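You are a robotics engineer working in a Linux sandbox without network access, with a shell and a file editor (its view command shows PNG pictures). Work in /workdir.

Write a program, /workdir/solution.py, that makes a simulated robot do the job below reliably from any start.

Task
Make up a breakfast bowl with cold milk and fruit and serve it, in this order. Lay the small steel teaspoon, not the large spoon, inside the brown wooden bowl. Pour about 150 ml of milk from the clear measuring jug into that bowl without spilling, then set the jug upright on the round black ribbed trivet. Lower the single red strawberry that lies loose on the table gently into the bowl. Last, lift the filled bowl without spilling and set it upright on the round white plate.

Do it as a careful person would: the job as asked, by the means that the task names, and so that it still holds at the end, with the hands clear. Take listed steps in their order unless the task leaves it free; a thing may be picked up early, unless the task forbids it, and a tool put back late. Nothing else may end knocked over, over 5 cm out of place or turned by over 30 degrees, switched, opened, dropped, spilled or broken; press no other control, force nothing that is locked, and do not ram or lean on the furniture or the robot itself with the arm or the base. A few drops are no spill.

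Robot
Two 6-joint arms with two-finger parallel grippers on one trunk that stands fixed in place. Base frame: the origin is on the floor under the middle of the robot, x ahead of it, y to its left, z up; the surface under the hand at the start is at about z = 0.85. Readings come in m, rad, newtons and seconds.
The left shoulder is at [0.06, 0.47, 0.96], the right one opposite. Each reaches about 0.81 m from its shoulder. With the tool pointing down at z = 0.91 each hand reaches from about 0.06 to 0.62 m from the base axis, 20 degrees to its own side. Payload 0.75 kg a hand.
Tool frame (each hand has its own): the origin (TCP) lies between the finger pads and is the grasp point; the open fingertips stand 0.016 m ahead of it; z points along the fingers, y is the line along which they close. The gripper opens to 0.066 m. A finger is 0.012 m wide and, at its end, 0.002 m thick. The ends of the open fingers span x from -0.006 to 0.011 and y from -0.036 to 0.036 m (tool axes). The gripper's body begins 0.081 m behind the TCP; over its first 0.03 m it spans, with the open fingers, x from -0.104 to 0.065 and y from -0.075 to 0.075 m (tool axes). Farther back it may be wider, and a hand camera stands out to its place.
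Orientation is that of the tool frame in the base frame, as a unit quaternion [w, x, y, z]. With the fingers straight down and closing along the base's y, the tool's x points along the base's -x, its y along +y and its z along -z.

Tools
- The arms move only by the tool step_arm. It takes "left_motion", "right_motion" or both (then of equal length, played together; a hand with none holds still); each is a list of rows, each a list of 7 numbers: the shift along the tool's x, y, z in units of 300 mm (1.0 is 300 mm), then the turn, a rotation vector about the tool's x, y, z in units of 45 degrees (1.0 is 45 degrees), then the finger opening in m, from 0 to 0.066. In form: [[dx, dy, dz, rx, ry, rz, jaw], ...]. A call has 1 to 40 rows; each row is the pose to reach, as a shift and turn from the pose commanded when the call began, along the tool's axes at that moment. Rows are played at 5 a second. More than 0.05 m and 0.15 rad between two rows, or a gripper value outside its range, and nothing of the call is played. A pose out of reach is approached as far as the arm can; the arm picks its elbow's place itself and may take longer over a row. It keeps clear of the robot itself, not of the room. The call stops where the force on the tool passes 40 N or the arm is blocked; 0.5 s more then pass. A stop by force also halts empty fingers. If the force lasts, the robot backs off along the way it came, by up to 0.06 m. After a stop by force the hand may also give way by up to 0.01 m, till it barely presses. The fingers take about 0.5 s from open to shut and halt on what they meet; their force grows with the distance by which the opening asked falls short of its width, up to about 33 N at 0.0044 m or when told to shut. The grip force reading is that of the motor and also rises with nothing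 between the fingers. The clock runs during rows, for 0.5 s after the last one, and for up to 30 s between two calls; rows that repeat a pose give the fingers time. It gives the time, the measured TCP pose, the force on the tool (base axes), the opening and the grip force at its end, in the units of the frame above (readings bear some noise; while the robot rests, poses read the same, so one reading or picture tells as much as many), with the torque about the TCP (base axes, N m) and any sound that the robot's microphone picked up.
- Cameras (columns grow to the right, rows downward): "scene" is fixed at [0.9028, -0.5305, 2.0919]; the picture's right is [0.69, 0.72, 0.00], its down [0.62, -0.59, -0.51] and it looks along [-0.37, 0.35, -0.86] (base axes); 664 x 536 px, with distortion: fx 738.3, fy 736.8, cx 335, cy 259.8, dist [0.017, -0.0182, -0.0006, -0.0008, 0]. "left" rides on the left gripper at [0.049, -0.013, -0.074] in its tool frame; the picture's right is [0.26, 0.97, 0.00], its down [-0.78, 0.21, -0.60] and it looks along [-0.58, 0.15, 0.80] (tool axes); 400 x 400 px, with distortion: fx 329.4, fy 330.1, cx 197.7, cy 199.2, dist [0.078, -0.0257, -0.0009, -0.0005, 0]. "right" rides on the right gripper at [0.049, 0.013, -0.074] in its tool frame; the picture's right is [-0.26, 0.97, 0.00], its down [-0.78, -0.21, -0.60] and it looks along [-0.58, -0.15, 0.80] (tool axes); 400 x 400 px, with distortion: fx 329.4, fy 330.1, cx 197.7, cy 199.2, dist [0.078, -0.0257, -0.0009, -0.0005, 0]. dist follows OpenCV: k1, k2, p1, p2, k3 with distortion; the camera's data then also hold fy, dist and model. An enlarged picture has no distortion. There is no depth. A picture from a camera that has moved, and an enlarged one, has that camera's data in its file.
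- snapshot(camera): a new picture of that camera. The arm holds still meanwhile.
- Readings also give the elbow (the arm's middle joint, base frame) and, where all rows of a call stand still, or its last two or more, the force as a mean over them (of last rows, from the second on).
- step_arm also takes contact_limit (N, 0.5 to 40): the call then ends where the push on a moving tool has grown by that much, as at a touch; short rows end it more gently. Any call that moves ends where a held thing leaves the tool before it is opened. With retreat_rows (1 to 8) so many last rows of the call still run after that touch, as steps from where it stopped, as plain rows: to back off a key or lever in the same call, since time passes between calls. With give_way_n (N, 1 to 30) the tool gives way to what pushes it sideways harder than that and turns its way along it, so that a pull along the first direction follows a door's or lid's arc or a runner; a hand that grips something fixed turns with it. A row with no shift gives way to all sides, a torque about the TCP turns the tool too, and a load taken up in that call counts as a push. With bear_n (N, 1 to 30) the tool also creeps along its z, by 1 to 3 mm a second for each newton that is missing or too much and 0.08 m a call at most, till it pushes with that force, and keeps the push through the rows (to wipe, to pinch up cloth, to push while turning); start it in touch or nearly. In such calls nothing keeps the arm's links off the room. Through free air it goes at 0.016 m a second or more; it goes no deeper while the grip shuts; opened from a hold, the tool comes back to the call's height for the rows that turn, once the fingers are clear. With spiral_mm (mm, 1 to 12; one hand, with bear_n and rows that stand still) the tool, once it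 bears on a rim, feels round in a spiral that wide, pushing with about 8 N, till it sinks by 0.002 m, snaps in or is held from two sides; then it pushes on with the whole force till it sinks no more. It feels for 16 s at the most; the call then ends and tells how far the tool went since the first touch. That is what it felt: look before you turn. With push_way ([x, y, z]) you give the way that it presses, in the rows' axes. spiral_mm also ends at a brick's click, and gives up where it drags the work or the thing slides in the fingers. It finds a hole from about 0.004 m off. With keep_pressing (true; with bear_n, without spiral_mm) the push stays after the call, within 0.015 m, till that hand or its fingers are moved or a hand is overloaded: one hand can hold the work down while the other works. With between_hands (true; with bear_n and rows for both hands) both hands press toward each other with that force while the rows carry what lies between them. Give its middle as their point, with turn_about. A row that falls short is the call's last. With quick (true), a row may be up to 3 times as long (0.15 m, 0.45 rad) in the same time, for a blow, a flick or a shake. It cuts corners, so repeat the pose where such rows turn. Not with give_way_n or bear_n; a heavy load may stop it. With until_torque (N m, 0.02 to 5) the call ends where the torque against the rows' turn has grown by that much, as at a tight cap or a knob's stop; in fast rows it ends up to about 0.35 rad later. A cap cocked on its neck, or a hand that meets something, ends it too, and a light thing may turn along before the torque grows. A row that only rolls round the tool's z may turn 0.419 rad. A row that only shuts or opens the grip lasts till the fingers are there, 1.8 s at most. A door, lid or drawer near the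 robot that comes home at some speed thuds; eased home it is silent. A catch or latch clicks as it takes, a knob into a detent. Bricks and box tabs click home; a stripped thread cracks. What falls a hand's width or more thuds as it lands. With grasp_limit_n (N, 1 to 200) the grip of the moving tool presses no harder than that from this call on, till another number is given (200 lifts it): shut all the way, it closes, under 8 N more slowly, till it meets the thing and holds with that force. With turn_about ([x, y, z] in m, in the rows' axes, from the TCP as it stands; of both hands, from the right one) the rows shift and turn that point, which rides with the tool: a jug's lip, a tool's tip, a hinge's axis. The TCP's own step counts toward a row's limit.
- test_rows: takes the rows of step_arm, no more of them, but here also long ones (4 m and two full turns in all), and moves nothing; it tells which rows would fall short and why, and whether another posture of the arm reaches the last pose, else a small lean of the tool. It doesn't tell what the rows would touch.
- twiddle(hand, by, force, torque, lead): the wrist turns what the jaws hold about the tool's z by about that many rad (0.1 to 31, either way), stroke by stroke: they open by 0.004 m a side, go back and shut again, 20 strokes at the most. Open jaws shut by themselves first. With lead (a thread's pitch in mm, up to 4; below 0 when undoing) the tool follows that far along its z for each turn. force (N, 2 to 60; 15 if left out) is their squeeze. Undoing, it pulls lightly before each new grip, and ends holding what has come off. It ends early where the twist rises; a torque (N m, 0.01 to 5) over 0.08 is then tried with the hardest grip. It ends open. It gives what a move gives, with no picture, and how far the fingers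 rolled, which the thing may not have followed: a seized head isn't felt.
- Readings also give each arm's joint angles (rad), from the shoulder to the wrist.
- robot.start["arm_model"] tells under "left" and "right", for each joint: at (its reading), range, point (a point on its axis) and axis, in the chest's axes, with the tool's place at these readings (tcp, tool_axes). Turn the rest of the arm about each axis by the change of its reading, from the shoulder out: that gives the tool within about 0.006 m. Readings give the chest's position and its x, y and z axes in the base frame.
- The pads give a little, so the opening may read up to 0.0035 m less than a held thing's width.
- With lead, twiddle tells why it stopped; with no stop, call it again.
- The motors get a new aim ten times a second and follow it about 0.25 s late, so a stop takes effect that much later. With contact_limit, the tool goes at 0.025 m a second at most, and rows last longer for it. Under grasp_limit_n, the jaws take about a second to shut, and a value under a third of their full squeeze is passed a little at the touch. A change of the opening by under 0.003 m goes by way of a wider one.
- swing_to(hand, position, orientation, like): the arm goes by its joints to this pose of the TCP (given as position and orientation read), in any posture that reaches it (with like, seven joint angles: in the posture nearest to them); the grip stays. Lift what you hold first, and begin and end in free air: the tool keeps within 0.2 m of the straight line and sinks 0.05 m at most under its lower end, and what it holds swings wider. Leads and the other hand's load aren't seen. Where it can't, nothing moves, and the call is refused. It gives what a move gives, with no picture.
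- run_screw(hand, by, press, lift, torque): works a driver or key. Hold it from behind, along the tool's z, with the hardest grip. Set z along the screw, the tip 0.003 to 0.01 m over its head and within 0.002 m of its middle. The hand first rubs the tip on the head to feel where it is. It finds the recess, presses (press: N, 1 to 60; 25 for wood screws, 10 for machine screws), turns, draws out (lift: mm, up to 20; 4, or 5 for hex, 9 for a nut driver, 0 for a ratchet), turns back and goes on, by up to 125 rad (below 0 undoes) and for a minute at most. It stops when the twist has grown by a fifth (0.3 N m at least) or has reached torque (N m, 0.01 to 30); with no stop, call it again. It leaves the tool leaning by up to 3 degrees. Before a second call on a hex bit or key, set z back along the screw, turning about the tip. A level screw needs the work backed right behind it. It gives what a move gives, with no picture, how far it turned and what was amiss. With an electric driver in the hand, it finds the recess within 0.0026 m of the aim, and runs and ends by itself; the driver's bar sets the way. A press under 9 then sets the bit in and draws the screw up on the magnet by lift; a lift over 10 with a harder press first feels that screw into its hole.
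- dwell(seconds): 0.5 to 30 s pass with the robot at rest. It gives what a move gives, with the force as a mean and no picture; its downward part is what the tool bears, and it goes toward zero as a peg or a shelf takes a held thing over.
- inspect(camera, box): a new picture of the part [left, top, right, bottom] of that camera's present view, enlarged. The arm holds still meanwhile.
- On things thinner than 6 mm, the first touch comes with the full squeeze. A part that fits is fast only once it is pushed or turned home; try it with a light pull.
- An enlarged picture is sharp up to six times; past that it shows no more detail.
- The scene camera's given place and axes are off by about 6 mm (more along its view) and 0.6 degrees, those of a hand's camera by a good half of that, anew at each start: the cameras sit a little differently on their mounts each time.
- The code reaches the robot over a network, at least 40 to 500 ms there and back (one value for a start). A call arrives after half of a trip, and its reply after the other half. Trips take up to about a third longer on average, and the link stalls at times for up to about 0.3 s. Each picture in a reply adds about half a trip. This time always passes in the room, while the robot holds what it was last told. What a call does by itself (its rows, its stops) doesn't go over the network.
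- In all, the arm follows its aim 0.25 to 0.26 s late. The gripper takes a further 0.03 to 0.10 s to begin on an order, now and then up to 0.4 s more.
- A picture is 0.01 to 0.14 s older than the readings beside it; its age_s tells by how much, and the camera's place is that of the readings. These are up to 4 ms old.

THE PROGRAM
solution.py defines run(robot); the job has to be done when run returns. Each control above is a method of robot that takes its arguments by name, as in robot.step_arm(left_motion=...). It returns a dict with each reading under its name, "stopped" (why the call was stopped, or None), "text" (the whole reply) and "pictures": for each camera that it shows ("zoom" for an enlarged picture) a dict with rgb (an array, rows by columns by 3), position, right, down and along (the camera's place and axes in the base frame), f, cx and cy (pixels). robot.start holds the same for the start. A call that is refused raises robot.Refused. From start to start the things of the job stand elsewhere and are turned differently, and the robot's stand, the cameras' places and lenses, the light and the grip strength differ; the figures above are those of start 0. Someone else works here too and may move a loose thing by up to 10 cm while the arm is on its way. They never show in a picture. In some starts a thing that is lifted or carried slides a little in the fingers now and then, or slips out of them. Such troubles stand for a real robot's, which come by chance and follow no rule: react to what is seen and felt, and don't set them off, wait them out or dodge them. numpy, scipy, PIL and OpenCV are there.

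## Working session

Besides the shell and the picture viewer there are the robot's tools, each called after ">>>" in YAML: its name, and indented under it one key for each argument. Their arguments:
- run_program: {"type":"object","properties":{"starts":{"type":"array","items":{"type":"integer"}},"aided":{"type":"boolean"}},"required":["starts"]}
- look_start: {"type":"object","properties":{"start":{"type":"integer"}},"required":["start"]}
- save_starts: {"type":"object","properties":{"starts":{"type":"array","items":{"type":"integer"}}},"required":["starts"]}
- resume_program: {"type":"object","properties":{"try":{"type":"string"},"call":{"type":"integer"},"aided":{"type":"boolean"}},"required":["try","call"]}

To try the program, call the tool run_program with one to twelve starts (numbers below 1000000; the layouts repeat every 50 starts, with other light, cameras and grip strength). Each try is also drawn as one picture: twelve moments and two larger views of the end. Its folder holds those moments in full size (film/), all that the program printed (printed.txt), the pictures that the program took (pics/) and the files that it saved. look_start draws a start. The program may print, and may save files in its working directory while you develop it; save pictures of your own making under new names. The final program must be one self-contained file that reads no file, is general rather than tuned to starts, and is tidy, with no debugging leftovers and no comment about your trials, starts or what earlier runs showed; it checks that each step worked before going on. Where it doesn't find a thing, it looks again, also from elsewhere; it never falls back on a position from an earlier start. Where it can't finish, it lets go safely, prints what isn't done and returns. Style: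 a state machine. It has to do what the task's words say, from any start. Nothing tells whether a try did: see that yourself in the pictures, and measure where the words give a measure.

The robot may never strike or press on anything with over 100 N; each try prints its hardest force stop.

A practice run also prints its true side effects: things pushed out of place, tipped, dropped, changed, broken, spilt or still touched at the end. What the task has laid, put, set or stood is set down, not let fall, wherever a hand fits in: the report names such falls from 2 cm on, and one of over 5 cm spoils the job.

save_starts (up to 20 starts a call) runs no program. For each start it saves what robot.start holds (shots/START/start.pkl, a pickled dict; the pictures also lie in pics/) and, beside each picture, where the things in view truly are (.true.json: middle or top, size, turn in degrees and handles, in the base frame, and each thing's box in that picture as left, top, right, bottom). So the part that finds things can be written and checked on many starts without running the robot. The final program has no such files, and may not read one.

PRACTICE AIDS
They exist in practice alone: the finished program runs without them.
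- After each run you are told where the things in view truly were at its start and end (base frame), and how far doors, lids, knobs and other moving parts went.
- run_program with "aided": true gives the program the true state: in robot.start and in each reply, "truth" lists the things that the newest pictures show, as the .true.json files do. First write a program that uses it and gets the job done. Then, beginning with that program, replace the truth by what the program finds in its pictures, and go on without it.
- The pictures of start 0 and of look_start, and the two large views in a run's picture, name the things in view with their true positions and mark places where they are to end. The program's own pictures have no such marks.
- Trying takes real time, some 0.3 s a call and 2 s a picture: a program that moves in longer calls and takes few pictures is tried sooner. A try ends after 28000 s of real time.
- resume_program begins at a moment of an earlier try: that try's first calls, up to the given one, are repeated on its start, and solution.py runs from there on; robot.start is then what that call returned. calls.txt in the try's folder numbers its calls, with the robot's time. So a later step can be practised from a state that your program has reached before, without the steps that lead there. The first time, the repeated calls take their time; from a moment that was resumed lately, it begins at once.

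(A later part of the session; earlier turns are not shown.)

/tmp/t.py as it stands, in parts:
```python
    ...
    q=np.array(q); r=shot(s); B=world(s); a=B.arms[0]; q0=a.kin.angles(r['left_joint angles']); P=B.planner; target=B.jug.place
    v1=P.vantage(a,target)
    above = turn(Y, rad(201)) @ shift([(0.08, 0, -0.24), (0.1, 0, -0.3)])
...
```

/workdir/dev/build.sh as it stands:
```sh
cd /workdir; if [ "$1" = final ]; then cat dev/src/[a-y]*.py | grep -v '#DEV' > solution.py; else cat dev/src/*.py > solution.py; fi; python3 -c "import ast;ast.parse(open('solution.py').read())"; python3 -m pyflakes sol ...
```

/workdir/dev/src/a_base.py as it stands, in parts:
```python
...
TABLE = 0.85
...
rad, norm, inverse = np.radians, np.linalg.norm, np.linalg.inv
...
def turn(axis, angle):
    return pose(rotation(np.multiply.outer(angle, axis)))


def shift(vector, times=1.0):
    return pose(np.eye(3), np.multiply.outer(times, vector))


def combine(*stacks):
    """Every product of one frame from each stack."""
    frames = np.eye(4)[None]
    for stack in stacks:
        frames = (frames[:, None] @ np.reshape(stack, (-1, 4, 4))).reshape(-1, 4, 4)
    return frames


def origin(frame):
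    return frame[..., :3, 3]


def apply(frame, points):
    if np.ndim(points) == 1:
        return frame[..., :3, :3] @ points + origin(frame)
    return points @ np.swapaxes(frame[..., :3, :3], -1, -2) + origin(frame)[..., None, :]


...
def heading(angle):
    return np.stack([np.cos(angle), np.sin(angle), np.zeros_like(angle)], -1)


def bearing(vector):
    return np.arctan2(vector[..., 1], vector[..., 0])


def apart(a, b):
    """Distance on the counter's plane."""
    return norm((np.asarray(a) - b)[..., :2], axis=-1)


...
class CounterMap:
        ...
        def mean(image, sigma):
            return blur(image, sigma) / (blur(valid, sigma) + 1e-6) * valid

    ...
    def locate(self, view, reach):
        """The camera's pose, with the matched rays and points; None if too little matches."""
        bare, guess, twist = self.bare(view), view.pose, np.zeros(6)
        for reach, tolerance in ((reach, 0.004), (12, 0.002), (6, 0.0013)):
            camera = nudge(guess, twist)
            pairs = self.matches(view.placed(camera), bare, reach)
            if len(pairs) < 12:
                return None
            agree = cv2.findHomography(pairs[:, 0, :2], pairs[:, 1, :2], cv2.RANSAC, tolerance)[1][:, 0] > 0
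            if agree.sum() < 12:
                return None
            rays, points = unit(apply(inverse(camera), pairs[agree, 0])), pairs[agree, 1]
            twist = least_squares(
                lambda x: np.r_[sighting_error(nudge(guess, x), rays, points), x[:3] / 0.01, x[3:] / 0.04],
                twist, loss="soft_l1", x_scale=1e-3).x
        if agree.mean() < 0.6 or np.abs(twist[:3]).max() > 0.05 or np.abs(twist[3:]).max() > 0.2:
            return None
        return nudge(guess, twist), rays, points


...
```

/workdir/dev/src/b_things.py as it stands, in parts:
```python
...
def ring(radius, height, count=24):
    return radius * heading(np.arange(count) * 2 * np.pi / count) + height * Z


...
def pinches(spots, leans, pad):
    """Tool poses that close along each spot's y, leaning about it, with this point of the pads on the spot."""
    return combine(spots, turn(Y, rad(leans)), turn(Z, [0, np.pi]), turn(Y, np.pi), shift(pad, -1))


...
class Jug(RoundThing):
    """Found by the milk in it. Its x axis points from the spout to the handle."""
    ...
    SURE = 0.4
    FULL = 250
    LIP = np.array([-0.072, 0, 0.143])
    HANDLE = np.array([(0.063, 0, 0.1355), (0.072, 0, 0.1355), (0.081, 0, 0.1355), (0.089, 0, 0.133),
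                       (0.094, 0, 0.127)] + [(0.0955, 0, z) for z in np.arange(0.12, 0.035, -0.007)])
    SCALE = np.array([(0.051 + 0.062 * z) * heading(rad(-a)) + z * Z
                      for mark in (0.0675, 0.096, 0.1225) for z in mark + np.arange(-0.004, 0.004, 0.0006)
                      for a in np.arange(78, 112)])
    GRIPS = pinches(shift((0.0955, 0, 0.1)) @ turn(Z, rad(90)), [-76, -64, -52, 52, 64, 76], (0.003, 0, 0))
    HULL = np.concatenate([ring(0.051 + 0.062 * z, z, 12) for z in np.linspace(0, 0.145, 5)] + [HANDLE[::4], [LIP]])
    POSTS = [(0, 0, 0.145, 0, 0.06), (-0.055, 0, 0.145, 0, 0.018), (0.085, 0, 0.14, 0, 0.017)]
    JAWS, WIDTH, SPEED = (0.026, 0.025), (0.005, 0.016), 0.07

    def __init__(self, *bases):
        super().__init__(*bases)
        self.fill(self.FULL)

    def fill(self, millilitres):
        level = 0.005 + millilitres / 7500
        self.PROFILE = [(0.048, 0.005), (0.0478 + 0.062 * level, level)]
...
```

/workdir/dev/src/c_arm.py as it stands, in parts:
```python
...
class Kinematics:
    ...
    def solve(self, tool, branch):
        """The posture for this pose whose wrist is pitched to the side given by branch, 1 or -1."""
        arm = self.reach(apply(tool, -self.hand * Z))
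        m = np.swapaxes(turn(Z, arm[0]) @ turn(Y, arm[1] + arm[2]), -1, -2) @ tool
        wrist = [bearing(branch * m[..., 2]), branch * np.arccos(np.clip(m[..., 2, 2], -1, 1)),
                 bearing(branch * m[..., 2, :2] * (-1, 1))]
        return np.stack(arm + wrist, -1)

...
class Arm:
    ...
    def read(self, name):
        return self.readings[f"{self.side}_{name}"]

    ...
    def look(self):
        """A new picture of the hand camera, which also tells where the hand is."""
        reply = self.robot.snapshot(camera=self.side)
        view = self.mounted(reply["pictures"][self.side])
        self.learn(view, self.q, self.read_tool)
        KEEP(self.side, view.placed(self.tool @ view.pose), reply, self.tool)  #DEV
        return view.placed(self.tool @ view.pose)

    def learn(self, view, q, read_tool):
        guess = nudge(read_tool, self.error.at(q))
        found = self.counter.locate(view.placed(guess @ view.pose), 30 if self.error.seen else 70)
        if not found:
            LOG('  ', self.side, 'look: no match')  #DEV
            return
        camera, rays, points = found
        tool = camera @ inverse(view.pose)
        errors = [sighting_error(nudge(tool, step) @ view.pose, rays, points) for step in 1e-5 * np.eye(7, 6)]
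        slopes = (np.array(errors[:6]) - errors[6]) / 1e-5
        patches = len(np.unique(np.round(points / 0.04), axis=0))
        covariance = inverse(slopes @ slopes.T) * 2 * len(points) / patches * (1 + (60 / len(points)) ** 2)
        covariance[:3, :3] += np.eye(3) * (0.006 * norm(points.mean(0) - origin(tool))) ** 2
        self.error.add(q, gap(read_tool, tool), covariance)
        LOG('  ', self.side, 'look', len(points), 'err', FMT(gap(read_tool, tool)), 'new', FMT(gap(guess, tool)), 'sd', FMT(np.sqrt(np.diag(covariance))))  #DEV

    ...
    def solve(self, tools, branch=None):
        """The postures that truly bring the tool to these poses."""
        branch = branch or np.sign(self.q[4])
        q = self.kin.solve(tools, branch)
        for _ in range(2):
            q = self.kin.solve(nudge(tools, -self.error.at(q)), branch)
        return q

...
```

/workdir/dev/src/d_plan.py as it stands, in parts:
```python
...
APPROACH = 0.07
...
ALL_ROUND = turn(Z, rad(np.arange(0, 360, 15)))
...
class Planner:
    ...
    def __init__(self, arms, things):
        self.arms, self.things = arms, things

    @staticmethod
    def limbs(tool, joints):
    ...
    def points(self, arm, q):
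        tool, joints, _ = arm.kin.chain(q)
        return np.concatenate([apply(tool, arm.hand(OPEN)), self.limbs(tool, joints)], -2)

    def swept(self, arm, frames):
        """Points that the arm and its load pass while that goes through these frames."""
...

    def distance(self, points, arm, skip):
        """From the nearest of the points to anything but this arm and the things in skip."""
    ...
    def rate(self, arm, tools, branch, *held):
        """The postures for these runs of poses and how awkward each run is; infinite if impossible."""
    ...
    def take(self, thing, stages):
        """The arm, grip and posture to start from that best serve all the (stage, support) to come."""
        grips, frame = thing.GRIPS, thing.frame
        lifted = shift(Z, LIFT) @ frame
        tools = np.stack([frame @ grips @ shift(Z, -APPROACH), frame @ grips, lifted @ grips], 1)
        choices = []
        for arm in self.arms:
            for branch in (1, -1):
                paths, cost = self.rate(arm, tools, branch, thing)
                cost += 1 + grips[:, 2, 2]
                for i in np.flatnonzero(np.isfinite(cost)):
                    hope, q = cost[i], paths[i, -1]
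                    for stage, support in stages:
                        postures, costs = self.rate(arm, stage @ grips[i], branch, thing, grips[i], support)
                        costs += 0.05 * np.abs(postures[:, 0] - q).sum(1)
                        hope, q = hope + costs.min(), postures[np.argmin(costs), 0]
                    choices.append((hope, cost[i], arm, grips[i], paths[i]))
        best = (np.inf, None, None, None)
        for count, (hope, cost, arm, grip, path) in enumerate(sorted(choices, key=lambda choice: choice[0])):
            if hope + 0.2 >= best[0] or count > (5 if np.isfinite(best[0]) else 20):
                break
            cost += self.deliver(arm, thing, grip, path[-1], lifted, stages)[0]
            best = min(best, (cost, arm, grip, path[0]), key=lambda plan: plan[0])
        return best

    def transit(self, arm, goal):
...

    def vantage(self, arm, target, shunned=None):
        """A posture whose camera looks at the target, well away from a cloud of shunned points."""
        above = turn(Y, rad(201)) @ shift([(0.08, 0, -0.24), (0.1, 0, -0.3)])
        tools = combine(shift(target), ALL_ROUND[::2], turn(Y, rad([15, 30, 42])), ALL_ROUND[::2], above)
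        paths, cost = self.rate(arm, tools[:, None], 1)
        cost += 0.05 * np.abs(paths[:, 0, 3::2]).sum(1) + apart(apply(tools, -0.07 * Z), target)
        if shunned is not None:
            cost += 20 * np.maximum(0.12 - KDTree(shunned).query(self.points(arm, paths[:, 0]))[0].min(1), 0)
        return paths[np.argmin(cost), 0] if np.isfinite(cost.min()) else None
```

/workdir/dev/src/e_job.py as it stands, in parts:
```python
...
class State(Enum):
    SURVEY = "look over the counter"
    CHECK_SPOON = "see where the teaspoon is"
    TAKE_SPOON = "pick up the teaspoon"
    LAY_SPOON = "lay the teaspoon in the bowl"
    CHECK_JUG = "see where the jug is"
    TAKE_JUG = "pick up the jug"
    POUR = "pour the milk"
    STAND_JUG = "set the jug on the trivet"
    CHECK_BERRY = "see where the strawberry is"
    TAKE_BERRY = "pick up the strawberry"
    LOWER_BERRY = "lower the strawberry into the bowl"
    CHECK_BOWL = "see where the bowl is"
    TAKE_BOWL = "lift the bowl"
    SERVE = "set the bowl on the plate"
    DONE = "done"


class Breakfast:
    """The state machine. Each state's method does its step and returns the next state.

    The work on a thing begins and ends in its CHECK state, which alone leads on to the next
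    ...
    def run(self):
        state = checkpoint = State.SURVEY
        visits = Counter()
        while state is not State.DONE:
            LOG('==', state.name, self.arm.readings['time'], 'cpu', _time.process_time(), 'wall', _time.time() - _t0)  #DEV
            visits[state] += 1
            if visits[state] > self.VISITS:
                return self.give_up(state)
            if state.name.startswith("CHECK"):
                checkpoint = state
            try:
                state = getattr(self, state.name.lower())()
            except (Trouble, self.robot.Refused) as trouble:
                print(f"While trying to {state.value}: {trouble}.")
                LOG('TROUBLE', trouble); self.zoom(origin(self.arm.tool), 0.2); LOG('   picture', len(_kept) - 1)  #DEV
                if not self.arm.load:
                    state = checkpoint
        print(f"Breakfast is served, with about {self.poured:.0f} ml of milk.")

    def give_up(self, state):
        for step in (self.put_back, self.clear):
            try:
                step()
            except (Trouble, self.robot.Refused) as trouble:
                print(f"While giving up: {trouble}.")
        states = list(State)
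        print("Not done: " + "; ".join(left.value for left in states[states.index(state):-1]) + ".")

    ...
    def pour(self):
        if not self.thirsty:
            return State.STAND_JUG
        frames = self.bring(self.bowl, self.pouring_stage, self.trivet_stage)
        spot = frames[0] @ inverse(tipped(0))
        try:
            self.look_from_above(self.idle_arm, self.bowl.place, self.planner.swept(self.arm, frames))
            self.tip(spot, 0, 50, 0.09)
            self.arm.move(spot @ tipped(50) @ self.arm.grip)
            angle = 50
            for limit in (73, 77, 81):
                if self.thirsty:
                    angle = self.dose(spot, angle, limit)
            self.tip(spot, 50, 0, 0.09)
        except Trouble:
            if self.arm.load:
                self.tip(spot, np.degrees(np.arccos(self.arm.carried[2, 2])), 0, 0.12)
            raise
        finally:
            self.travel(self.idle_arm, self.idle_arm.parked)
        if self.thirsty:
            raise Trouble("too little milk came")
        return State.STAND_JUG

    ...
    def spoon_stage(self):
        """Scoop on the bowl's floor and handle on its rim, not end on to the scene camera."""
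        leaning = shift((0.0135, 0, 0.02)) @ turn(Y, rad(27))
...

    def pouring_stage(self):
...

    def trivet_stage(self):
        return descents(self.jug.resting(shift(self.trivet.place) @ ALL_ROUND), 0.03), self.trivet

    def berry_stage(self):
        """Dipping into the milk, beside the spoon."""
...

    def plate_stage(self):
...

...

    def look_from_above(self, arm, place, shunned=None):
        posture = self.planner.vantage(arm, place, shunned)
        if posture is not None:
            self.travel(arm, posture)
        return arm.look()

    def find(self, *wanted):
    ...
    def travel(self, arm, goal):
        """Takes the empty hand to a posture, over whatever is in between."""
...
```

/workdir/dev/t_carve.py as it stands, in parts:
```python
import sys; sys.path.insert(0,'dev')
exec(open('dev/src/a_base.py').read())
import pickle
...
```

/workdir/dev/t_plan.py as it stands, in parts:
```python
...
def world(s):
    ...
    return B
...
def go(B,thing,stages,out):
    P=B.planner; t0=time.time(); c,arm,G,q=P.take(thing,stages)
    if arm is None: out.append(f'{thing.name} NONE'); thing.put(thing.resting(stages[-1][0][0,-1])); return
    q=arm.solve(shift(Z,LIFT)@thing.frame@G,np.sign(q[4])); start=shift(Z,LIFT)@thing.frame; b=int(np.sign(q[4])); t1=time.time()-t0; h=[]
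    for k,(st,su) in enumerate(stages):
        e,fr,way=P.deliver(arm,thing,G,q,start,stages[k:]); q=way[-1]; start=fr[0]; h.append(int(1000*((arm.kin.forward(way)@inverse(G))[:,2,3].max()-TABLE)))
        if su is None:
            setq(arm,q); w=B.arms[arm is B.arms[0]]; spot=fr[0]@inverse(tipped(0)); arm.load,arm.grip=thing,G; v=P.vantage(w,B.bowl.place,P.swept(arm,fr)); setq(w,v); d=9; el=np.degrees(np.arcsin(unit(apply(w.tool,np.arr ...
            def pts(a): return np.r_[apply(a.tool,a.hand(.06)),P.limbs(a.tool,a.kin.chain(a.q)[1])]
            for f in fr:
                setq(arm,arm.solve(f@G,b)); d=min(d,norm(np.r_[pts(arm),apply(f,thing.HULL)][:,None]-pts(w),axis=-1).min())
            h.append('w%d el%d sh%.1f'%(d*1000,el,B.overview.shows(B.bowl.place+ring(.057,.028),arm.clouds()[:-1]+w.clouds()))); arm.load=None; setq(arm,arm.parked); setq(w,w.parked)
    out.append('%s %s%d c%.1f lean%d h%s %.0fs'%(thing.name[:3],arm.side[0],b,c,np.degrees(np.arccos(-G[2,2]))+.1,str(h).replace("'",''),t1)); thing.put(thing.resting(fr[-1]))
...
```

```bash
cd /workdir; python3 - <<'E'
p='dev/src/a_base.py'; s=open(p).read()
s=s.replace("        if agree.mean() < 0.6 or np.abs(twist[:3])","        if len(points) < 50 or agree.mean() < 0.6 or np.abs(twist[:3])")
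open(p,'w').write(s)
p='dev/src/c_arm.py'; s=open(p).read()
s=s.replace("(1 + (60 / len(points)) ** 2)","(1 + (80 / len(points)) ** 4)")
open(p,'w').write(s)
E
cat > dev/t_grip.py <<'E'
__name__='x'
exec(open('/workdir/dev/t_plan.py').read())
rng=np.random.default_rng(0)
def err(a):
    E=a.error; E.seen=[1]; E.postures=np.zeros((1,6)); E.local=np.zeros((1,6)); E.linear=rng.normal(size=27); E.linear[12:15]=0
def G(leans,z=.1,yaws=(0,)): return pinches(combine(shift((0.0955, 0, z)),turn(Z, rad(90+np.array(yaws)))), np.r_[leans,-np.array(leans)], (0.003, 0, 0))
VAR={'cur':(G([52,64,76]),.07,.035),'ap4':(G([52,64,76]),.04,.035),'l40':(G([40]),.07,.035),'l40a4':(G([40]),.04,.035),'l28':(G([28]),.04,.035),'l86':(G([86]),.04,.035),'yaw':(G([52,64,76],yaws=(-12,12)),.04,.035)}
R=[]
for s in range(50):
    B=world(s); a=B.arms[0]; F0=B.jug.frame; r=[]
    for k in range(12):
        err(a); F=F0
        if k>=6:
            while 1:
                F=shift(heading(rng.uniform(0,6.28)),rng.uniform(.04,.1))@F0
                if F[0,3]>.27 and B.planner.distance(apply(F,Jug.HULL),a,[B.jug])>.01: break
        B.jug.frame=F; row=[]
        for g,ap,li in VAR.values():
            T=np.stack([F@g@shift(Z,-ap),F@g,shift(Z,li)@F@g],1)
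            row.append(sum(np.isfinite(B.planner.rate(a,T,b,B.jug)[1]).sum() for b in(1,-1)))
        r.append(row)
    r=np.array(r); R.append(r)
    if r[:,0].min()<2: print(s,origin(F0)[:2],int(np.degrees(bearing(F0[:3,0]))),dict(zip(VAR,[''.join(str(min(x,9)) for x in c) for c in r.T])))
R=np.array(R)
for n,c in (('cur',[0]),('ap4',[1]),('+l40',[0,2]),('ap4+l40',[1,3]),('+28',[1,3,4]),('+86',[1,3,5]),('+yaw',[1,3,6])): z=R[:,:,c].sum(2)==0; print(n,z[:,:6].mean(),z[:,6:].mean())
E
time python3 dev/t_grip.py
```

```text
6 [0.335 0.25 ] -138 {'cur': '879967089856', 'ap4': '999969289956', 'l40': '444444144554', 'l40a4': '555555255555', 'l28': '535463236653', 'l86': '102101011200', 'yaw': '999999999999'}
14 [0.393 0.191] -27 {'cur': '999999999909', 'ap4': '999999999909', 'l40': '444444684406', 'l40a4': '666544684407', 'l28': '666666884408', 'l86': '222222222203', 'yaw': '999999999999'}
27 [0.355 0.296] 79 {'cur': '321000754780', 'ap4': '544444759791', 'l40': '544545555443', 'l40a4': '554545555453', 'l28': '332533586352', 'l86': '000000000120', 'yaw': '999999999999'}
28 [0.361 0.242] -31 {'cur': '999999999790', 'ap4': '999999999995', 'l40': '888888448460', 'l40a4': '888888488483', 'l28': '888888688684', 'l86': '322212222121', 'yaw': '999999999999'}
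30 [0.307 0.22 ] 56 {'cur': '444374059993', 'ap4': '444694259993', 'l40': '445445524442', 'l40a4': '555555525453', 'l28': '532545526652', 'l86': '000000012121', 'yaw': '999999999999'}
33 [0.321 0.348] 72 {'cur': '444444039160', 'ap4': '998999449282', 'l40': '555555455251', 'l40a4': '655555436252', 'l28': '765867338252', 'l86': '000000002001', 'yaw': '999999999999'}
38 [0.319 0.269] 77 {'cur': '444434440583', 'ap4': '998988942594', 'l40': '555555551354', 'l40a4': '555565552465', 'l28': '566666632383', 'l86': '000000000100', 'yaw': '999999999999'}
cur 0.01 0.02666666666666667
ap4 0.0 0.0033333333333333335
+l40 0.0 0.006666666666666667
ap4+l40 0.0 0.0033333333333333335
+28 0.0 0.0033333333333333335
+86 0.0 0.0033333333333333335
+yaw 0.0 0.0
real	0m38.662s
user	0m38.570s
sys	0m0.140s
```

```bash
cd /workdir; python3 - <<'E'
p='dev/src/b_things.py'; s=open(p).read()
old=s[s.index("    GRIPS = pinches(shift((0.0955, 0, 0.1))"):s.index("    HULL = np.concatenate([ring(0.051 + 0.062 * z")]
s=s.replace(old,'''    GRIPS = np.concatenate([pinches(shift((0.0955, 0, height)) @ turn(Z, rad(90)), [-lean, lean], (0.003, 0, 0))
                            for lean, height in ((40, 0.077), (52, 0.096), (64, 0.1), (76, 0.1))])
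''').replace("JAWS, WIDTH, SPEED = (0.026, 0.025), (0.005, 0.016), 0.07","JAWS, WIDTH, SPEED = (0.03, 0.025), (0.005, 0.016), 0.07")
open(p,'w').write(s)
p='dev/src/d_plan.py'; s=open(p).read()
old=s[s.index("    def vantage("):]
new='''    def vantage(self, arm, target, like, shunned):
        """A posture like the given one whose camera looks at the target, away from the shunned points."""
        above = turn(Y, rad(201)) @ shift([(0.08, 0, -0.24), (0.1, 0, -0.3)])
        tools = combine(shift(target), ALL_ROUND[::2], turn(Y, rad([15, 30, 42])), ALL_ROUND[::2], above)
        paths, cost = self.rate(arm, tools[:, None], np.sign(like[4]))
        cost += 0.06 * np.abs(paths[:, 0] - like)[:, 3:].sum(1) + apart(apply(tools, -0.07 * Z), target)
        if shunned is not None:
            cost += 20 * np.maximum(0.12 - KDTree(shunned).query(self.points(arm, paths[:, 0]))[0].min(1), 0)
        return paths[np.argmin(cost), 0] if np.isfinite(cost.min()) else None
'''
s=s.replace(old,new); open(p,'w').write(s)
p='dev/src/e_job.py'; s=open(p).read()
s=s.replace('''    def look_from_above(self, arm, place, shunned=None):
        posture = self.planner.vantage(arm, place, shunned)''','''    def look_from_above(self, arm, place, like=None, shunned=None):
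        posture = self.planner.vantage(arm, place, arm.parked if like is None else like, shunned)''')
s=s.replace("self.bowl.place, self.planner.swept(self.arm, frames))","self.bowl.place, shunned=self.planner.swept(self.arm, frames))")
s=s.replace('''            self.travel(arm, posture)
            arm.look()
            arm.set_jaw''','''            if grip[2, 2] > -0.7:  # A hand that lies this flat sees too little counter to tell where it is.
                self.look_from_above(arm, thing.place, like=posture)
            self.travel(arm, arm.solve(thing.frame @ grip @ shift(Z, -APPROACH), np.sign(posture[4])))
            arm.look()
            arm.set_jaw''')
open(p,'w').write(s)
p='dev/t_plan.py'; s=open(p).read(); s=s.replace("P.vantage(w,B.bowl.place,P.swept","P.vantage(w,B.bowl.place,w.parked,P.swept"); open(p,'w').write(s)
E
sed -i 's/v1=P.vantage(a,target)/v1=P.vantage(a,target,q,None)/' /tmp/t.py; python3 /tmp/t.py
cat > dev/t_mc.py <<'E'
__name__='x'
exec(open('/workdir/dev/t_plan.py').read())
def err(a):
    E=a.error; E.seen=[1]; E.postures=np.zeros((1,6)); E.local=np.zeros((1,6)); E.linear=rng.normal(size=27); E.linear[12:15]=0
def setup(s,k):
    global rng
    rng=np.random.default_rng(s*100+k); B=world(s); note=''
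    for a in B.arms: err(a)
    if k%2:
        t=B.things[rng.integers(6)]; F0=t.frame; H=t.HULL if t.HULL is not None else ring(*t.PROFILE[0])
        for _ in range(200):
            F=shift(heading(rng.uniform(0,6.28)),rng.uniform(.04,.1))@F0
            if apply(F,H)[:,0].min()>.19 and B.planner.distance(apply(F,H)*(1,1,0)+TABLE*Z,a,[t])>.015: t.frame=F; note=f'{t.name} {(origin(F)-origin(F0))[:2]}'; break
    return B,note
if sys.argv[0].endswith('t_mc.py'):
 for k in eval(sys.argv[2]):
  for s in eval(sys.argv[1]):
    B,note=setup(s,k); out=[]
    go(B,B.spoon,[B.spoon_stage()],out); go(B,B.jug,[B.pouring_stage(),B.trivet_stage()],out); go(B,B.berry,[B.berry_stage()],out); go(B,B.bowl,[B.plate_stage()],out)
    print(s,k,note,' | '.join(out),flush=True)
E
export OMP_NUM_THREADS=1; (python3 dev/t_mc.py "[27]" "[0,2,4,6,8,10]" & python3 dev/t_mc.py "[30,33,38]" "[0,2]"; wait) | cut -d'|' -f2
```

```text
6 [7.1 5.9 4.5] [3.6 3.8 3.1] [3.6 3.8 3.1] [3.4 3.6 2.9] [-1.382 -0.59   2.22  -2.762 -1.263  1.233] [-1.382 -0.59   2.22  -2.762 -1.263  1.233]
11 [4. 6. 6.] [3.6 4.6 5.4] [3.3 4.5 3.9] [3.1 3.8 3.7] [-0.718  0.114  1.309 -0.079  1.65  -2.298] [-1.483 -0.105  1.648  0.448  1.6   -2.45 ]
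15 [3.5 7.7 4.6] [3.4 4.2 3.5] [3.2 3.6 3.2] [3.2 3.4 3. ] [-0.833 -0.219  1.762 -2.784 -1.325 -0.3  ] [-1.306 -0.384  2.145 -2.515 -1.241  0.217]
38 [7.  4.6 5.6] [5.2 3.7 4.9] [4.  3.3 3.4] [3.7 3.  3.2] [-0.759 -0.137  1.606 -0.101  1.702 -1.295] [-0.976 -0.888  2.337  0.161  1.363 -0.459]
 jug l1 c2.5 lean64 h[30, w84 el59 sh0.8, 32] 1s 
 jug l1 c1.3 lean40 h[37, w133 el47 sh1.0, 42] 1s 
 jug l1 c1.6 lean40 h[39, w131 el47 sh1.0, 47] 0s 
 jug l1 c0.5 lean40 h[24, w125 el47 sh0.9, 31] 1s 
 jug l1 c1.0 lean40 h[51, w107 el47 sh1.0, 61] 0s 
 jug l1 c0.6 lean40 h[37, w90 el59 sh1.0, 38] 1s 
 jug l1 c2.2 lean64 h[35, w103 el46 sh0.8, 40] 0s 
 jug l1 c1.2 lean40 h[54, w131 el47 sh1.0, 64] 1s 
 jug l1 c0.9 lean40 h[4, w88 el59 sh1.0, 1] 0s 
 jug l1 c0.5 lean40 h[50, w125 el47 sh0.9, 58] 0s 
 jug l1 c1.0 lean40 h[83, w107 el47 sh1.0, 95] 0s 
 jug l1 c0.5 lean40 h[94, w134 el47 sh1.0, 107] 1s 
```

```bash
cd /workdir; python3 - <<'E'
p='dev/src/b_things.py'; s=open(p).read()
s=s.replace("for z in np.linspace(0, 0.145, 5)] + [HANDLE[::4], [LIP]])","for z in np.linspace(-0.012, 0.145, 5)]\n                          + [HANDLE[::4], [LIP]])")
open(p,'w').write(s)
p='dev/src/d_plan.py'; s=open(p).read()
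s=s.replace('''        self.arms, self.things = arms, things
''','''        self.arms, self.things = arms, things
        self.tried = []
''')
s=s.replace('''        choices = []
        for arm in self.arms:''','''        worn = np.array([max(sum(np.array_equal(grip, tried) for tried in self.tried) - 1, 0) for grip in grips])
        choices = []
        for arm in self.arms:''').replace("cost += 1 + grips[:, 2, 2]\n","cost += 1 + grips[:, 2, 2] + 0.5 * worn\n")
s=s.replace('''            best = min(best, (cost, arm, grip, path[0]), key=lambda plan: plan[0])
        return best''','''            best = min(best, (cost, arm, grip, path[0]), key=lambda plan: plan[0])
        self.tried.append(best[2])
        return best''')
open(p,'w').write(s)
p='dev/src/e_job.py'; s=open(p).read()
s=s.replace("shift(self.trivet.place) @ ALL_ROUND), 0.03), self.trivet","shift(self.trivet.place) @ ALL_ROUND), 0.036), self.trivet")
s=s.replace('''        states = list(State)
        print("Not done: " + "; ".join(left.value for left in states[states.index(state):-1]) + ".")''','''        later = [left for left in list(State)[list(State).index(state) + 1:-1] if not left.is_check]
        print("Not done: " + "; ".join(left.value for left in [state] + later) + ".")''')
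s=s.replace('''    DONE = "done"
''','''    DONE = "done"

    @property
    def is_check(self):
        return self.name.startswith("CHECK")
''').replace('if state.name.startswith("CHECK"):','if state.is_check:')
open(p,'w').write(s)
E
sh dev/build.sh; export OMP_NUM_THREADS=1; nohup python3 dev/t_mc.py "range(50)" "[0,1,3,5]" > /tmp/mc.txt 2>&1 &
```

```text
1640 solution.py
```

>>> run_program:
  starts: [127,130,138,144,133,108,109,112,114,116,118,119]
  aided: true

```text
start 127: the program ran to its end; ended at 357 s after 290 calls; force stops 0; side effects: none; picture: runs/013_start127/film.png
truly, at the start (base frame, m): teaspoon middle [0.278, 0.013, 0.857], turned 135.0 degrees; wooden bowl middle [0.45, -0.03, 0.882], turned -90.0 degrees; measuring jug middle [0.358, 0.31, 0.922], turned 79.0 degrees; trivet top [0.659, 0.2, 0.868], turned -24.0 degrees; strawberry middle [0.294, -0.123, 0.863], turned -162.0 degrees; side plate middle [0.434, -0.304, 0.86], turned -94.0 degrees
truly, at the end (base frame, m): teaspoon middle [0.453, -0.314, 0.898], turned 101.0 degrees; wooden bowl middle [0.438, -0.298, 0.888], turned -100.0 degrees; measuring jug middle [0.667, 0.216, 0.94], turned 86.0 degrees; strawberry middle [0.439, -0.305, 0.876], turned -149.0 degrees; side plate middle [0.434, -0.304, 0.86], turned -94.0 degrees
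truly, parts that move: kitchen scale tare button slides from 0 (shut) to 2 (open) mm: -0 at the start, -0 to -0 on the way, -0 at the end; left hot plate heat dial turns from 210 (shut) to 0 (open) degrees: 210 at the start, 210 to 210 on the way, 210 at the end; dial turns from 0 (shut) to 355 (open) degrees: 0 at the start, 0 to 0 on the way, 0 at the end
While trying to pick up the teaspoon: the teaspoon is no longer where it was.
Breakfast is served, with about 153 ml of milk.

start 130: the program ran to its end; ended at 332 s after 246 calls; force stops 0; side effects: none; picture: runs/013_start130/film.png
truly, at the start (base frame, m): teaspoon middle [0.288, -0.028, 0.857], turned -33.0 degrees; wooden bowl middle [0.522, -0.032, 0.882], turned -168.0 degrees; measuring jug middle [0.315, 0.232, 0.922], turned 56.0 degrees; trivet top [0.556, 0.256, 0.868], turned -31.0 degrees; strawberry middle [0.263, -0.286, 0.863], turned 47.0 degrees; side plate middle [0.429, -0.28, 0.86], turned 172.0 degrees; trivet middle [0.556, 0.256, 0.859], turned -31.0 degrees
truly, at the end (base frame, m): teaspoon middle [0.422, -0.26, 0.898], turned -98.0 degrees; wooden bowl middle [0.426, -0.279, 0.888], turned 178.0 degrees; measuring jug middle [0.58, 0.259, 0.94], turned 59.0 degrees; strawberry middle [0.432, -0.276, 0.879], turned 123.0 degrees; side plate middle [0.429, -0.28, 0.86], turned 172.0 degrees
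truly, parts that move: left hot plate heat dial turns from 210 (shut) to 0 (open) degrees: 210 at the start, 210 to 210 on the way, 210 at the end; dial turns from 0 (shut) to 355 (open) degrees: 0 at the start, 0 to 0 on the way, 0 at the end; kitchen scale tare button slides from 0 (shut) to 2 (open) mm: -0 at the start, -0 to -0 on the way, -0 at the end
Breakfast is served, with about 157 ml of milk.

start 138: the program ran to its end; ended at 382 s after 250 calls; force stops 1, the hardest at 41 N; side effects: none; picture: runs/013_start138/film.png
truly, at the start (base frame, m): teaspoon middle [0.246, -0.044, 0.857], turned 90.0 degrees; wooden bowl middle [0.403, 0.031, 0.882], turned -92.0 degrees; measuring jug middle [0.322, 0.283, 0.922], turned 77.0 degrees; trivet top [0.556, 0.272, 0.868], turned -169.0 degrees; strawberry middle [0.244, -0.191, 0.863], turned -7.0 degrees; side plate middle [0.393, -0.214, 0.86], turned 1.0 degrees; trivet middle [0.556, 0.272, 0.859], turned -169.0 degrees
truly, at the end (base frame, m): teaspoon middle [0.417, -0.221, 0.899], turned 140.0 degrees; wooden bowl middle [0.394, -0.213, 0.888], turned -106.0 degrees; measuring jug middle [0.561, 0.284, 0.94], turned 111.0 degrees; trivet top [0.556, 0.272, 0.868], turned -169.0 degrees; strawberry middle [0.379, -0.224, 0.885], turned -108.0 degrees; side plate middle [0.393, -0.214, 0.86], turned 1.0 degrees
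truly, parts that move: kitchen scale tare button slides from 0 (shut) to 2 (open) mm: -0 at the start, -0 to -0 on the way, -0 at the end
Breakfast is served, with about 159 ml of milk.

start 144: the program ran to its end; ended at 393 s after 263 calls; force stops 0; side effects: none; picture: runs/013_start144/film.png
truly, at the start (base frame, m): teaspoon middle [0.267, -0.098, 0.857], turned 104.0 degrees; wooden bowl middle [0.588, -0.087, 0.882], turned -61.0 degrees; measuring jug middle [0.383, 0.081, 0.922], turned 90.0 degrees; trivet top [0.584, 0.17, 0.868], turned 34.0 degrees; strawberry middle [0.352, -0.304, 0.863], turned -66.0 degrees; side plate middle [0.515, -0.32, 0.86], turned 174.0 degrees; trivet middle [0.584, 0.17, 0.859], turned 34.0 degrees
truly, at the end (base frame, m): teaspoon middle [0.539, -0.308, 0.898], turned -126.0 degrees; wooden bowl middle [0.519, -0.319, 0.888], turned -76.0 degrees; measuring jug middle [0.574, 0.18, 0.94], turned 85.0 degrees; trivet top [0.584, 0.17, 0.868], turned 34.0 degrees; strawberry middle [0.527, -0.286, 0.877], turned -42.0 degrees; side plate middle [0.515, -0.32, 0.86], turned 174.0 degrees
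truly, parts that move: kitchen scale tare button slides from 0 (shut) to 2 (open) mm: -0 at the start, -0 to -0 on the way, -0 at the end; left hot plate heat dial turns from 210 (shut) to 0 (open) degrees: 210 at the start, 210 to 210 on the way, 210 at the end; dial turns from 0 (shut) to 355 (open) degrees: 0 at the start, 0 to 0 on the way, 0 at the end
Breakfast is served, with about 151 ml of milk.

start 133: the program ran to its end; ended at 366 s after 291 calls; force stops 2, the hardest at 46 N; side effects: none; picture: runs/013_start133/film.png
truly, at the start (base frame, m): teaspoon middle [0.282, 0.102, 0.857], turned 2.0 degrees; wooden bowl middle [0.45, 0.057, 0.882], turned -90.0 degrees; measuring jug middle [0.325, 0.362, 0.922], turned 72.0 degrees; trivet top [0.561, 0.346, 0.868], turned 176.0 degrees; strawberry middle [0.296, -0.075, 0.863], turned -19.0 degrees; side plate middle [0.463, -0.151, 0.86], turned 7.0 degrees; trivet middle [0.561, 0.346, 0.859], turned 176.0 degrees
truly, at the end (base frame, m): teaspoon middle [0.473, -0.172, 0.898], turned 86.0 degrees; wooden bowl middle [0.465, -0.153, 0.888], turned -107.0 degrees; measuring jug middle [0.574, 0.361, 0.94], turned 68.0 degrees; trivet top [0.561, 0.346, 0.868], turned 176.0 degrees; strawberry middle [0.44, -0.138, 0.877], turned -34.0 degrees; side plate middle [0.463, -0.151, 0.86], turned 7.0 degrees
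truly, parts that move: kitchen scale tare button slides from 0 (shut) to 2 (open) mm: -0 at the start, -0 to -0 on the way, -0 at the end; left hot plate heat dial turns from 210 (shut) to 0 (open) degrees: 210 at the start, 210 to 210 on the way, 210 at the end; dial turns from 0 (shut) to 355 (open) degrees: 0 at the start, 0 to 0 on the way, 0 at the end
While trying to pick up the jug: the jug is no longer where it was.
Breakfast is served, with about 157 ml of milk.

start 108: the program ran to its end; ended at 368 s after 268 calls; force stops 0; side effects: none; picture: runs/013_start108/film.png
truly, at the start (base frame, m): teaspoon middle [0.274, -0.089, 0.857], turned 77.0 degrees; wooden bowl middle [0.427, -0.109, 0.882], turned -85.0 degrees; measuring jug middle [0.299, 0.177, 0.922], turned -11.0 degrees; trivet top [0.549, 0.144, 0.868], turned 167.0 degrees; strawberry middle [0.281, -0.212, 0.863], turned -165.0 degrees; side plate middle [0.494, -0.329, 0.86], turned -5.0 degrees; trivet middle [0.549, 0.144, 0.859], turned 167.0 degrees
truly, at the end (base frame, m): teaspoon middle [0.47, -0.335, 0.9], turned 37.0 degrees; wooden bowl middle [0.495, -0.326, 0.888], turned -112.0 degrees; measuring jug middle [0.548, 0.157, 0.94], turned 106.0 degrees; trivet top [0.549, 0.144, 0.868], turned 167.0 degrees; strawberry middle [0.521, -0.342, 0.879], turned 114.0 degrees; side plate middle [0.494, -0.329, 0.86], turned -5.0 degrees
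truly, parts that move: kitchen scale tare button slides from 0 (shut) to 2 (open) mm: -0 at the start, -0 to -0 on the way, -0 at the end
While trying to pick up the teaspoon: the teaspoon is no longer where it was.
Breakfast is served, with about 153 ml of milk.

start 109: the program ran to its end; ended at 393 s after 261 calls; force stops 1, the hardest at 40 N; side effects: none; picture: runs/013_start109/film.png
truly, at the start (base frame, m): teaspoon middle [0.311, -0.078, 0.857], turned -100.0 degrees; wooden bowl middle [0.514, -0.011, 0.882], turned -123.0 degrees; measuring jug middle [0.359, 0.206, 0.922], turned 22.0 degrees; trivet top [0.612, 0.286, 0.868], turned -163.0 degrees; strawberry middle [0.305, -0.262, 0.863], turned 76.0 degrees; side plate middle [0.512, -0.282, 0.86], turned 166.0 degrees
truly, at the end (base frame, m): teaspoon middle [0.531, -0.273, 0.898], turned -128.0 degrees; wooden bowl middle [0.512, -0.281, 0.888], turned -148.0 degrees; measuring jug middle [0.631, 0.302, 0.94], turned 82.0 degrees; trivet top [0.612, 0.286, 0.868], turned -163.0 degrees; strawberry middle [0.531, -0.269, 0.879], turned 123.0 degrees; side plate middle [0.512, -0.282, 0.86], turned 166.0 degrees
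truly, parts that move: kitchen scale tare button slides from 0 (shut) to 2 (open) mm: -0 at the start, -0 to -0 on the way, -0 at the end; left hot plate heat dial turns from 210 (shut) to 0 (open) degrees: 210 at the start, 210 to 210 on the way, 210 at the end
Breakfast is served, with about 155 ml of milk.

start 112: the program ran to its end; ended at 343 s after 254 calls; force stops 0; side effects: none; picture: runs/013_start112/film.png
truly, at the start (base frame, m): teaspoon middle [0.316, 0.003, 0.857], turned 75.0 degrees; wooden bowl middle [0.45, -0.039, 0.882], turned -90.0 degrees; measuring jug middle [0.328, 0.171, 0.922], turned 167.0 degrees; trivet top [0.549, 0.301, 0.868], turned -103.0 degrees; strawberry middle [0.297, -0.201, 0.863], turned -152.0 degrees; side plate middle [0.43, -0.239, 0.86], turned -90.0 degrees; trivet middle [0.549, 0.301, 0.859], turned -103.0 degrees
truly, at the end (base frame, m): teaspoon middle [0.429, -0.262, 0.898], turned 123.0 degrees; wooden bowl middle [0.428, -0.241, 0.888], turned -109.0 degrees; measuring jug middle [0.541, 0.292, 0.94], turned -150.0 degrees; trivet top [0.549, 0.301, 0.868], turned -103.0 degrees; strawberry middle [0.436, -0.221, 0.876], turned -50.0 degrees; side plate middle [0.43, -0.239, 0.86], turned -90.0 degrees
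truly, parts that move: kitchen scale tare button slides from 0 (shut) to 2 (open) mm: -0 at the start, -0 to -0 on the way, -0 at the end; left hot plate heat dial turns from 210 (shut) to 0 (open) degrees: 210 at the start, 210 to 210 on the way, 210 at the end
Breakfast is served, with about 157 ml of milk.

start 114: the program ran to its end; ended at 434 s after 257 calls; force stops 0; side effects: none; picture: runs/013_start114/film.png
truly, at the start (base frame, m): teaspoon middle [0.321, 0.01, 0.857], turned 134.0 degrees; wooden bowl middle [0.525, -0.014, 0.882], turned 87.0 degrees; measuring jug middle [0.406, 0.184, 0.922], turned -27.0 degrees; trivet top [0.678, 0.249, 0.868], turned 7.0 degrees; strawberry middle [0.342, -0.156, 0.863], turned -2.0 degrees; side plate middle [0.526, -0.332, 0.86], turned 18.0 degrees
truly, at the end (base frame, m): teaspoon middle [0.546, -0.337, 0.898], turned 175.0 degrees; wooden bowl middle [0.528, -0.341, 0.888], turned 35.0 degrees; measuring jug middle [0.682, 0.268, 0.94], turned 107.0 degrees; trivet top [0.678, 0.249, 0.868], turned 7.0 degrees; strawberry middle [0.535, -0.345, 0.876], turned -70.0 degrees; side plate middle [0.526, -0.332, 0.86], turned 18.0 degrees
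truly, parts that move: kitchen scale tare button slides from 0 (shut) to 2 (open) mm: -0 at the start, -0 to -0 on the way, -0 at the end; left hot plate heat dial turns from 210 (shut) to 0 (open) degrees: 210 at the start, 210 to 210 on the way, 210 at the end
Breakfast is served, with about 140 ml of milk.

start 116: the program ran to its end; ended at 385 s after 277 calls; force stops 0; side effects: none; picture: runs/013_start116/film.png
truly, at the start (base frame, m): teaspoon middle [0.27, -0.064, 0.857], turned 62.0 degrees; wooden bowl middle [0.472, -0.037, 0.882], turned 86.0 degrees; measuring jug middle [0.362, 0.252, 0.922], turned 26.0 degrees; trivet top [0.645, 0.19, 0.868], turned -121.0 degrees; strawberry middle [0.266, -0.219, 0.863], turned -32.0 degrees; side plate middle [0.43, -0.248, 0.86], turned -90.0 degrees
truly, at the end (base frame, m): teaspoon middle [0.436, -0.263, 0.898], turned 86.0 degrees; wooden bowl middle [0.429, -0.245, 0.888], turned 72.0 degrees; measuring jug middle [0.633, 0.203, 0.94], turned 105.0 degrees; trivet top [0.645, 0.19, 0.868], turned -121.0 degrees; strawberry middle [0.404, -0.235, 0.876], turned -16.0 degrees; side plate middle [0.43, -0.248, 0.86], turned -90.0 degrees
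truly, parts that move: kitchen scale tare button slides from 0 (shut) to 2 (open) mm: -0 at the start, -0 to -0 on the way, -0 at the end; left hot plate heat dial turns from 210 (shut) to 0 (open) degrees: 210 at the start, 210 to 210 on the way, 210 at the end; right hot plate heat dial turns from 210 (shut) to 0 (open) degrees: 210 at the start, 210 to 210 on the way, 210 at the end
While trying to pick up the strawberry: the strawberry is no longer where it was.
Breakfast is served, with about 149 ml of milk.

start 118: the program ran to its end; ended at 386 s after 291 calls; force stops 2, the hardest at 40 N; side effects: none; picture: runs/013_start118/film.png
truly, at the start (base frame, m): teaspoon middle [0.278, 0.025, 0.857], turned 44.0 degrees; wooden bowl middle [0.469, -0.029, 0.882], turned 92.0 degrees; measuring jug middle [0.305, 0.286, 0.922], turned -36.0 degrees; trivet top [0.538, 0.297, 0.868], turned 12.0 degrees; strawberry middle [0.254, -0.237, 0.863], turned -127.0 degrees; side plate middle [0.432, -0.257, 0.86], turned 27.0 degrees; trivet middle [0.538, 0.297, 0.859], turned 12.0 degrees
truly, at the end (base frame, m): teaspoon middle [0.417, -0.213, 0.902], turned -64.0 degrees; wooden bowl middle [0.429, -0.247, 0.888], turned 92.0 degrees; measuring jug middle [0.548, 0.314, 0.94], turned 79.0 degrees; trivet top [0.538, 0.297, 0.868], turned 12.0 degrees; strawberry middle [0.408, -0.23, 0.876], turned -128.0 degrees; side plate middle [0.432, -0.257, 0.86], turned 27.0 degrees
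truly, parts that move: kitchen scale tare button slides from 0 (shut) to 2 (open) mm: -0 at the start, -0 to -0 on the way, -0 at the end; left hot plate heat dial turns from 210 (shut) to 0 (open) degrees: 210 at the start, 210 to 210 on the way, 210 at the end
While trying to pick up the teaspoon: the teaspoon is no longer where it was.
Breakfast is served, with about 146 ml of milk.

start 119: the program ran to its end; ended at 101 s after 102 calls; force stops 0; side effects: wooden bowl was dragged, not carried; picture: runs/013_start119/film.png
truly, at the start (base frame, m): teaspoon middle [0.377, -0.013, 0.857], turned -87.0 degrees; wooden bowl middle [0.51, -0.081, 0.882], turned 4.0 degrees; measuring jug middle [0.38, 0.276, 0.922], turned 31.0 degrees; trivet top [0.628, 0.196, 0.868], turned -42.0 degrees; strawberry middle [0.324, -0.287, 0.863], turned -1.0 degrees; side plate middle [0.507, -0.288, 0.86], turned 83.0 degrees
truly, at the end (base frame, m): teaspoon middle [0.614, -0.051, 0.893], turned -136.0 degrees; wooden bowl middle [0.594, -0.067, 0.882], turned 8.0 degrees; measuring jug middle [0.38, 0.276, 0.922], turned 31.0 degrees; trivet top [0.628, 0.196, 0.868], turned -42.0 degrees; strawberry middle [0.324, -0.287, 0.863], turned -1.0 degrees; side plate middle [0.507, -0.288, 0.86], turned 83.0 degrees
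truly, parts that move: kitchen scale tare button slides from 0 (shut) to 2 (open) mm: -0 at the start, -0 to -0 on the way, -0 at the end; left hot plate heat dial turns from 210 (shut) to 0 (open) degrees: 210 at the start, 210 to 210 on the way, 210 at the end
While trying to pick up the jug: there is no way to hold the jug that will do.
While trying to pick up the jug: there is no way to hold the jug that will do.
While trying to pick up the jug: there is no way to hold the jug that will do.
While trying to pick up the jug: there is no way to hold the jug that will do.
While trying to pick up the jug: there is no way to hold the jug that will do.
While trying to pick up the jug: there is no way to hold the jug that will do.
While trying to pick up the jug: there is no way to hold the jug that will do.
While trying to pick up the jug: there is no way to hold the jug that will do.
While trying to pick up the jug: there is no way to hold the jug that will do.
Not done: see where the jug is; pick up the jug; pour the milk; set the jug on the trivet; pick up the strawberry; lower the strawberry into the bowl; lift the bowl; set the bowl on the plate.
```

```bash
cd /workdir; wc -l /tmp/mc.txt; grep NONE /tmp/mc.txt | sed -e 's/h\[[^]]*\]//g' | cut -c1-170; for s in 138 133 109 118; do echo == $s; grep -n -B4 -A3 "STOP" runs/013_start$s/log.txt | cut -c1-170; done
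```

```text
200 /tmp/mc.txt
41 1 trivet [-0.059 -0.011] tea l1 c0.7 lean15  0s | jug l-1 c3.7 lean64  13s | strawberry NONE | woo r1 c0.5 lean38  0s
43 1 wooden bowl [0.063 0.069] teaspoon NONE | jug l1 c1.5 lean76  1s | strawberry NONE | woo r1 c0.6 lean38  0s
19 3 teaspoon [0.033 0.062] teaspoon NONE | jug l1 c1.6 lean64  1s | str r1 c1.9 lean0  1s | woo r1 c0.3 lean13  1s
== 138
75-   present wooden bowl 536 share 1.0 ratio 2.6064
76-   present jug 536 share 1.0 ratio 1.7171
77-   present strawberry 536 share 1.0 ratio 1.0126
78-   plan 0.557 left lean 40.0 cam up -0.6428 [-0.657 -0.746  2.592  0.455  0.666 -0.759]
79:STOP stopped in row 19 (left hand): the force on the tool passed its limit at 41 N (the readings are from after the stop); the commanded pose is now the measured one [
80-   left look 117 err [-0.7 -20.5 -9.6 | 3.9 0.5 -2.1] new [1.5 -5.1 -2.0 | 1.0 -0.4 0.6] sd [2.6 2.6 2.6 | 0.1 0.1 0.1]
81-      step left [0.295 0.344 0.975] [0.5 -0.1 0.8 | 0.1 0.0 0.1] [-1.6, -2.3, 7.6]
82-   left look 144 err [-2.8 -22.0 -8.2 | 3.8 0.9 -2.7] new [0.0 -2.6 0.5 | 0.1 0.1 -0.2] sd [1.5 1.5 1.5 | 0.1 0.1 0.1]
== 133
94-   gone? #33 true-est [-17 -0 -0] yaw 0 tilt 0/0.0 True None
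95-      step left [0.371 0.439 0.929] [1.7 -2.5 5.5 | -1.2 -1.1 0.7] [-12.6, 7.5, 20.3]
96-      step left [0.371 0.439 0.929] [1.9 -1.7 5.0 | -1.3 -0.9 1.4] [-16.0, 1.5, 23.0]
97-      step left [0.371 0.439 0.929] [1.5 -0.8 4.5 | -1.4 -0.5 1.5] [-20.2, 1.3, 29.1]
98:STOP stopped in row 4 (left hand): the force on the tool passed its limit at 41 N (the readings are from after the stop); the commanded pose is now the measured one []
99-      step left [0.371 0.439 0.929] [2.3 -0.5 5.4 | -1.1 -0.7 1.0] [2.8, -2.6, -0.2]
100-      step left [0.371 0.439 0.929] [2.6 0.0 5.1 | -1.2 -0.8 1.2] [-5.4, 5.5, 15.2]
101-      step left [0.371 0.439 0.929] [2.6 0.1 5.0 | -1.2 -0.7 1.6] [-3.4, 4.3, 22.8]
--
139-      step left [0.388 0.428 0.929] [2.8 0.3 5.5 | -0.6 -0.8 0.7] [-15.5, 5.1, 15.3]
140-      step left [0.388 0.428 0.929] [3.0 0.1 5.3 | -0.7 -0.8 0.7] [-14.1, 9.1, 21.5]
141-      step left [0.388 0.428 0.929] [2.7 0.3 5.0 | -0.7 -0.5 1.1] [-7.6, 13.4, 30.4]
142-      step left [0.388 0.428 0.929] [3.0 -0.2 5.0 | -1.0 -0.7 0.8] [-5.3, 1.1, 33.2]
143:STOP stopped in row 3 (left hand): the force on the tool passed its limit at 46 N (the readings are from after the stop); the commanded pose is now the measured one [
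144-      step left [0.388 0.428 0.929] [2.8 -0.5 5.2 | -1.4 -0.6 1.2] [-2.1, -1.5, 1.4]
145-      step left [0.388 0.428 0.929] [2.9 -0.2 5.0 | -1.1 -0.5 1.3] [-1.4, 9.0, 17.8]
146-   left look 154 err [19.9 -2.7 0.9 | -0.4 1.0 -1.9] new [-0.7 -0.1 0.6 | 0.2 0.3 0.1] sd [1.0 1.1 1.1 | 0.3 0.4 0.3]
== 109
100-      step left [0.427 0.231 0.929] [1.9 0.7 7.9 | -1.1 -0.4 0.7] [-12.1, 11.6, 12.8]
101-      step left [0.427 0.231 0.929] [3.4 -0.5 7.7 | -0.9 -0.4 1.0] [-13.7, 13.1, 18.0]
102-      step left [0.427 0.231 0.929] [3.5 -0.5 7.6 | -0.7 -0.4 0.9] [-11.9, 10.7, 24.7]
103-      step left [0.427 0.231 0.929] [3.5 -0.6 7.5 | -0.7 -0.4 1.0] [-8.5, 13.3, 31.7]
104:STOP stopped in row 4 (left hand): the force on the tool passed its limit at 40 N (the readings are from after the stop); the commanded pose is now the measured one [
105-      step left [0.427 0.231 0.929] [3.5 -1.0 7.7 | -0.9 -0.3 0.9] [1.1, -0.4, 0.2]
106-   left look 149 err [-3.5 -1.9 5.0 | -0.7 -0.9 -0.3] new [0.2 -0.2 -0.3 | -0.1 -0.1 0.0] sd [1.1 1.1 1.1 | 0.1 0.1 0.1]
107-   present jug 536 share 0.425 ratio 1.5762
== 118
125-   present jug 400 share 0.175 ratio 2.4209
126-   gone? #45 true-est [-7 -8 -0] yaw 0 tilt 0/0.0 True None
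127-      step left [0.376 0.245 0.929] [4.5 3.2 5.0 | 0.1 0.5 1.3] [16.1, 5.6, 24.3]
128-      step left [0.376 0.245 0.929] [2.9 -0.1 5.1 | 0.1 -0.0 1.1] [21.7, 4.4, 31.1]
129:STOP stopped in row 3 (left hand): the force on the tool passed its limit at 40 N (the readings are from after the stop); the commanded pose is now the measured one [
130-      step left [0.376 0.245 0.929] [2.9 -0.5 5.2 | -0.2 -0.0 1.2] [-4.2, -0.1, -2.4]
131-      step left [0.376 0.245 0.929] [2.8 -0.4 5.3 | -0.2 -0.0 1.2] [-1.0, 1.6, 9.6]
132-      step left [0.376 0.245 0.929] [2.6 -0.2 5.3 | -0.1 0.0 1.1] [11.0, -0.4, 20.0]
133-      step left [0.376 0.245 0.929] [2.5 -0.1 5.4 | -0.2 -0.0 1.1] [24.2, -3.0, 29.7]
134:STOP stopped in row 3 (left hand): the force on the tool passed its limit at 40 N (the readings are from after the stop); the commanded pose is now the measured one [
135-      step left [0.376 0.245 0.929] [2.5 -0.4 5.3 | -0.2 -0.0 1.1] [-3.0, -0.8, -2.3]
136-   left look 144 err [10.1 4.7 5.4 | -2.5 -0.3 6.2] new [-0.1 0.5 0.1 | 0.0 -0.1 -0.0] sd [1.0 1.0 1.1 | 0.1 0.2 0.1]
137-   present jug 536 share 0.525 ratio 2.6355
```

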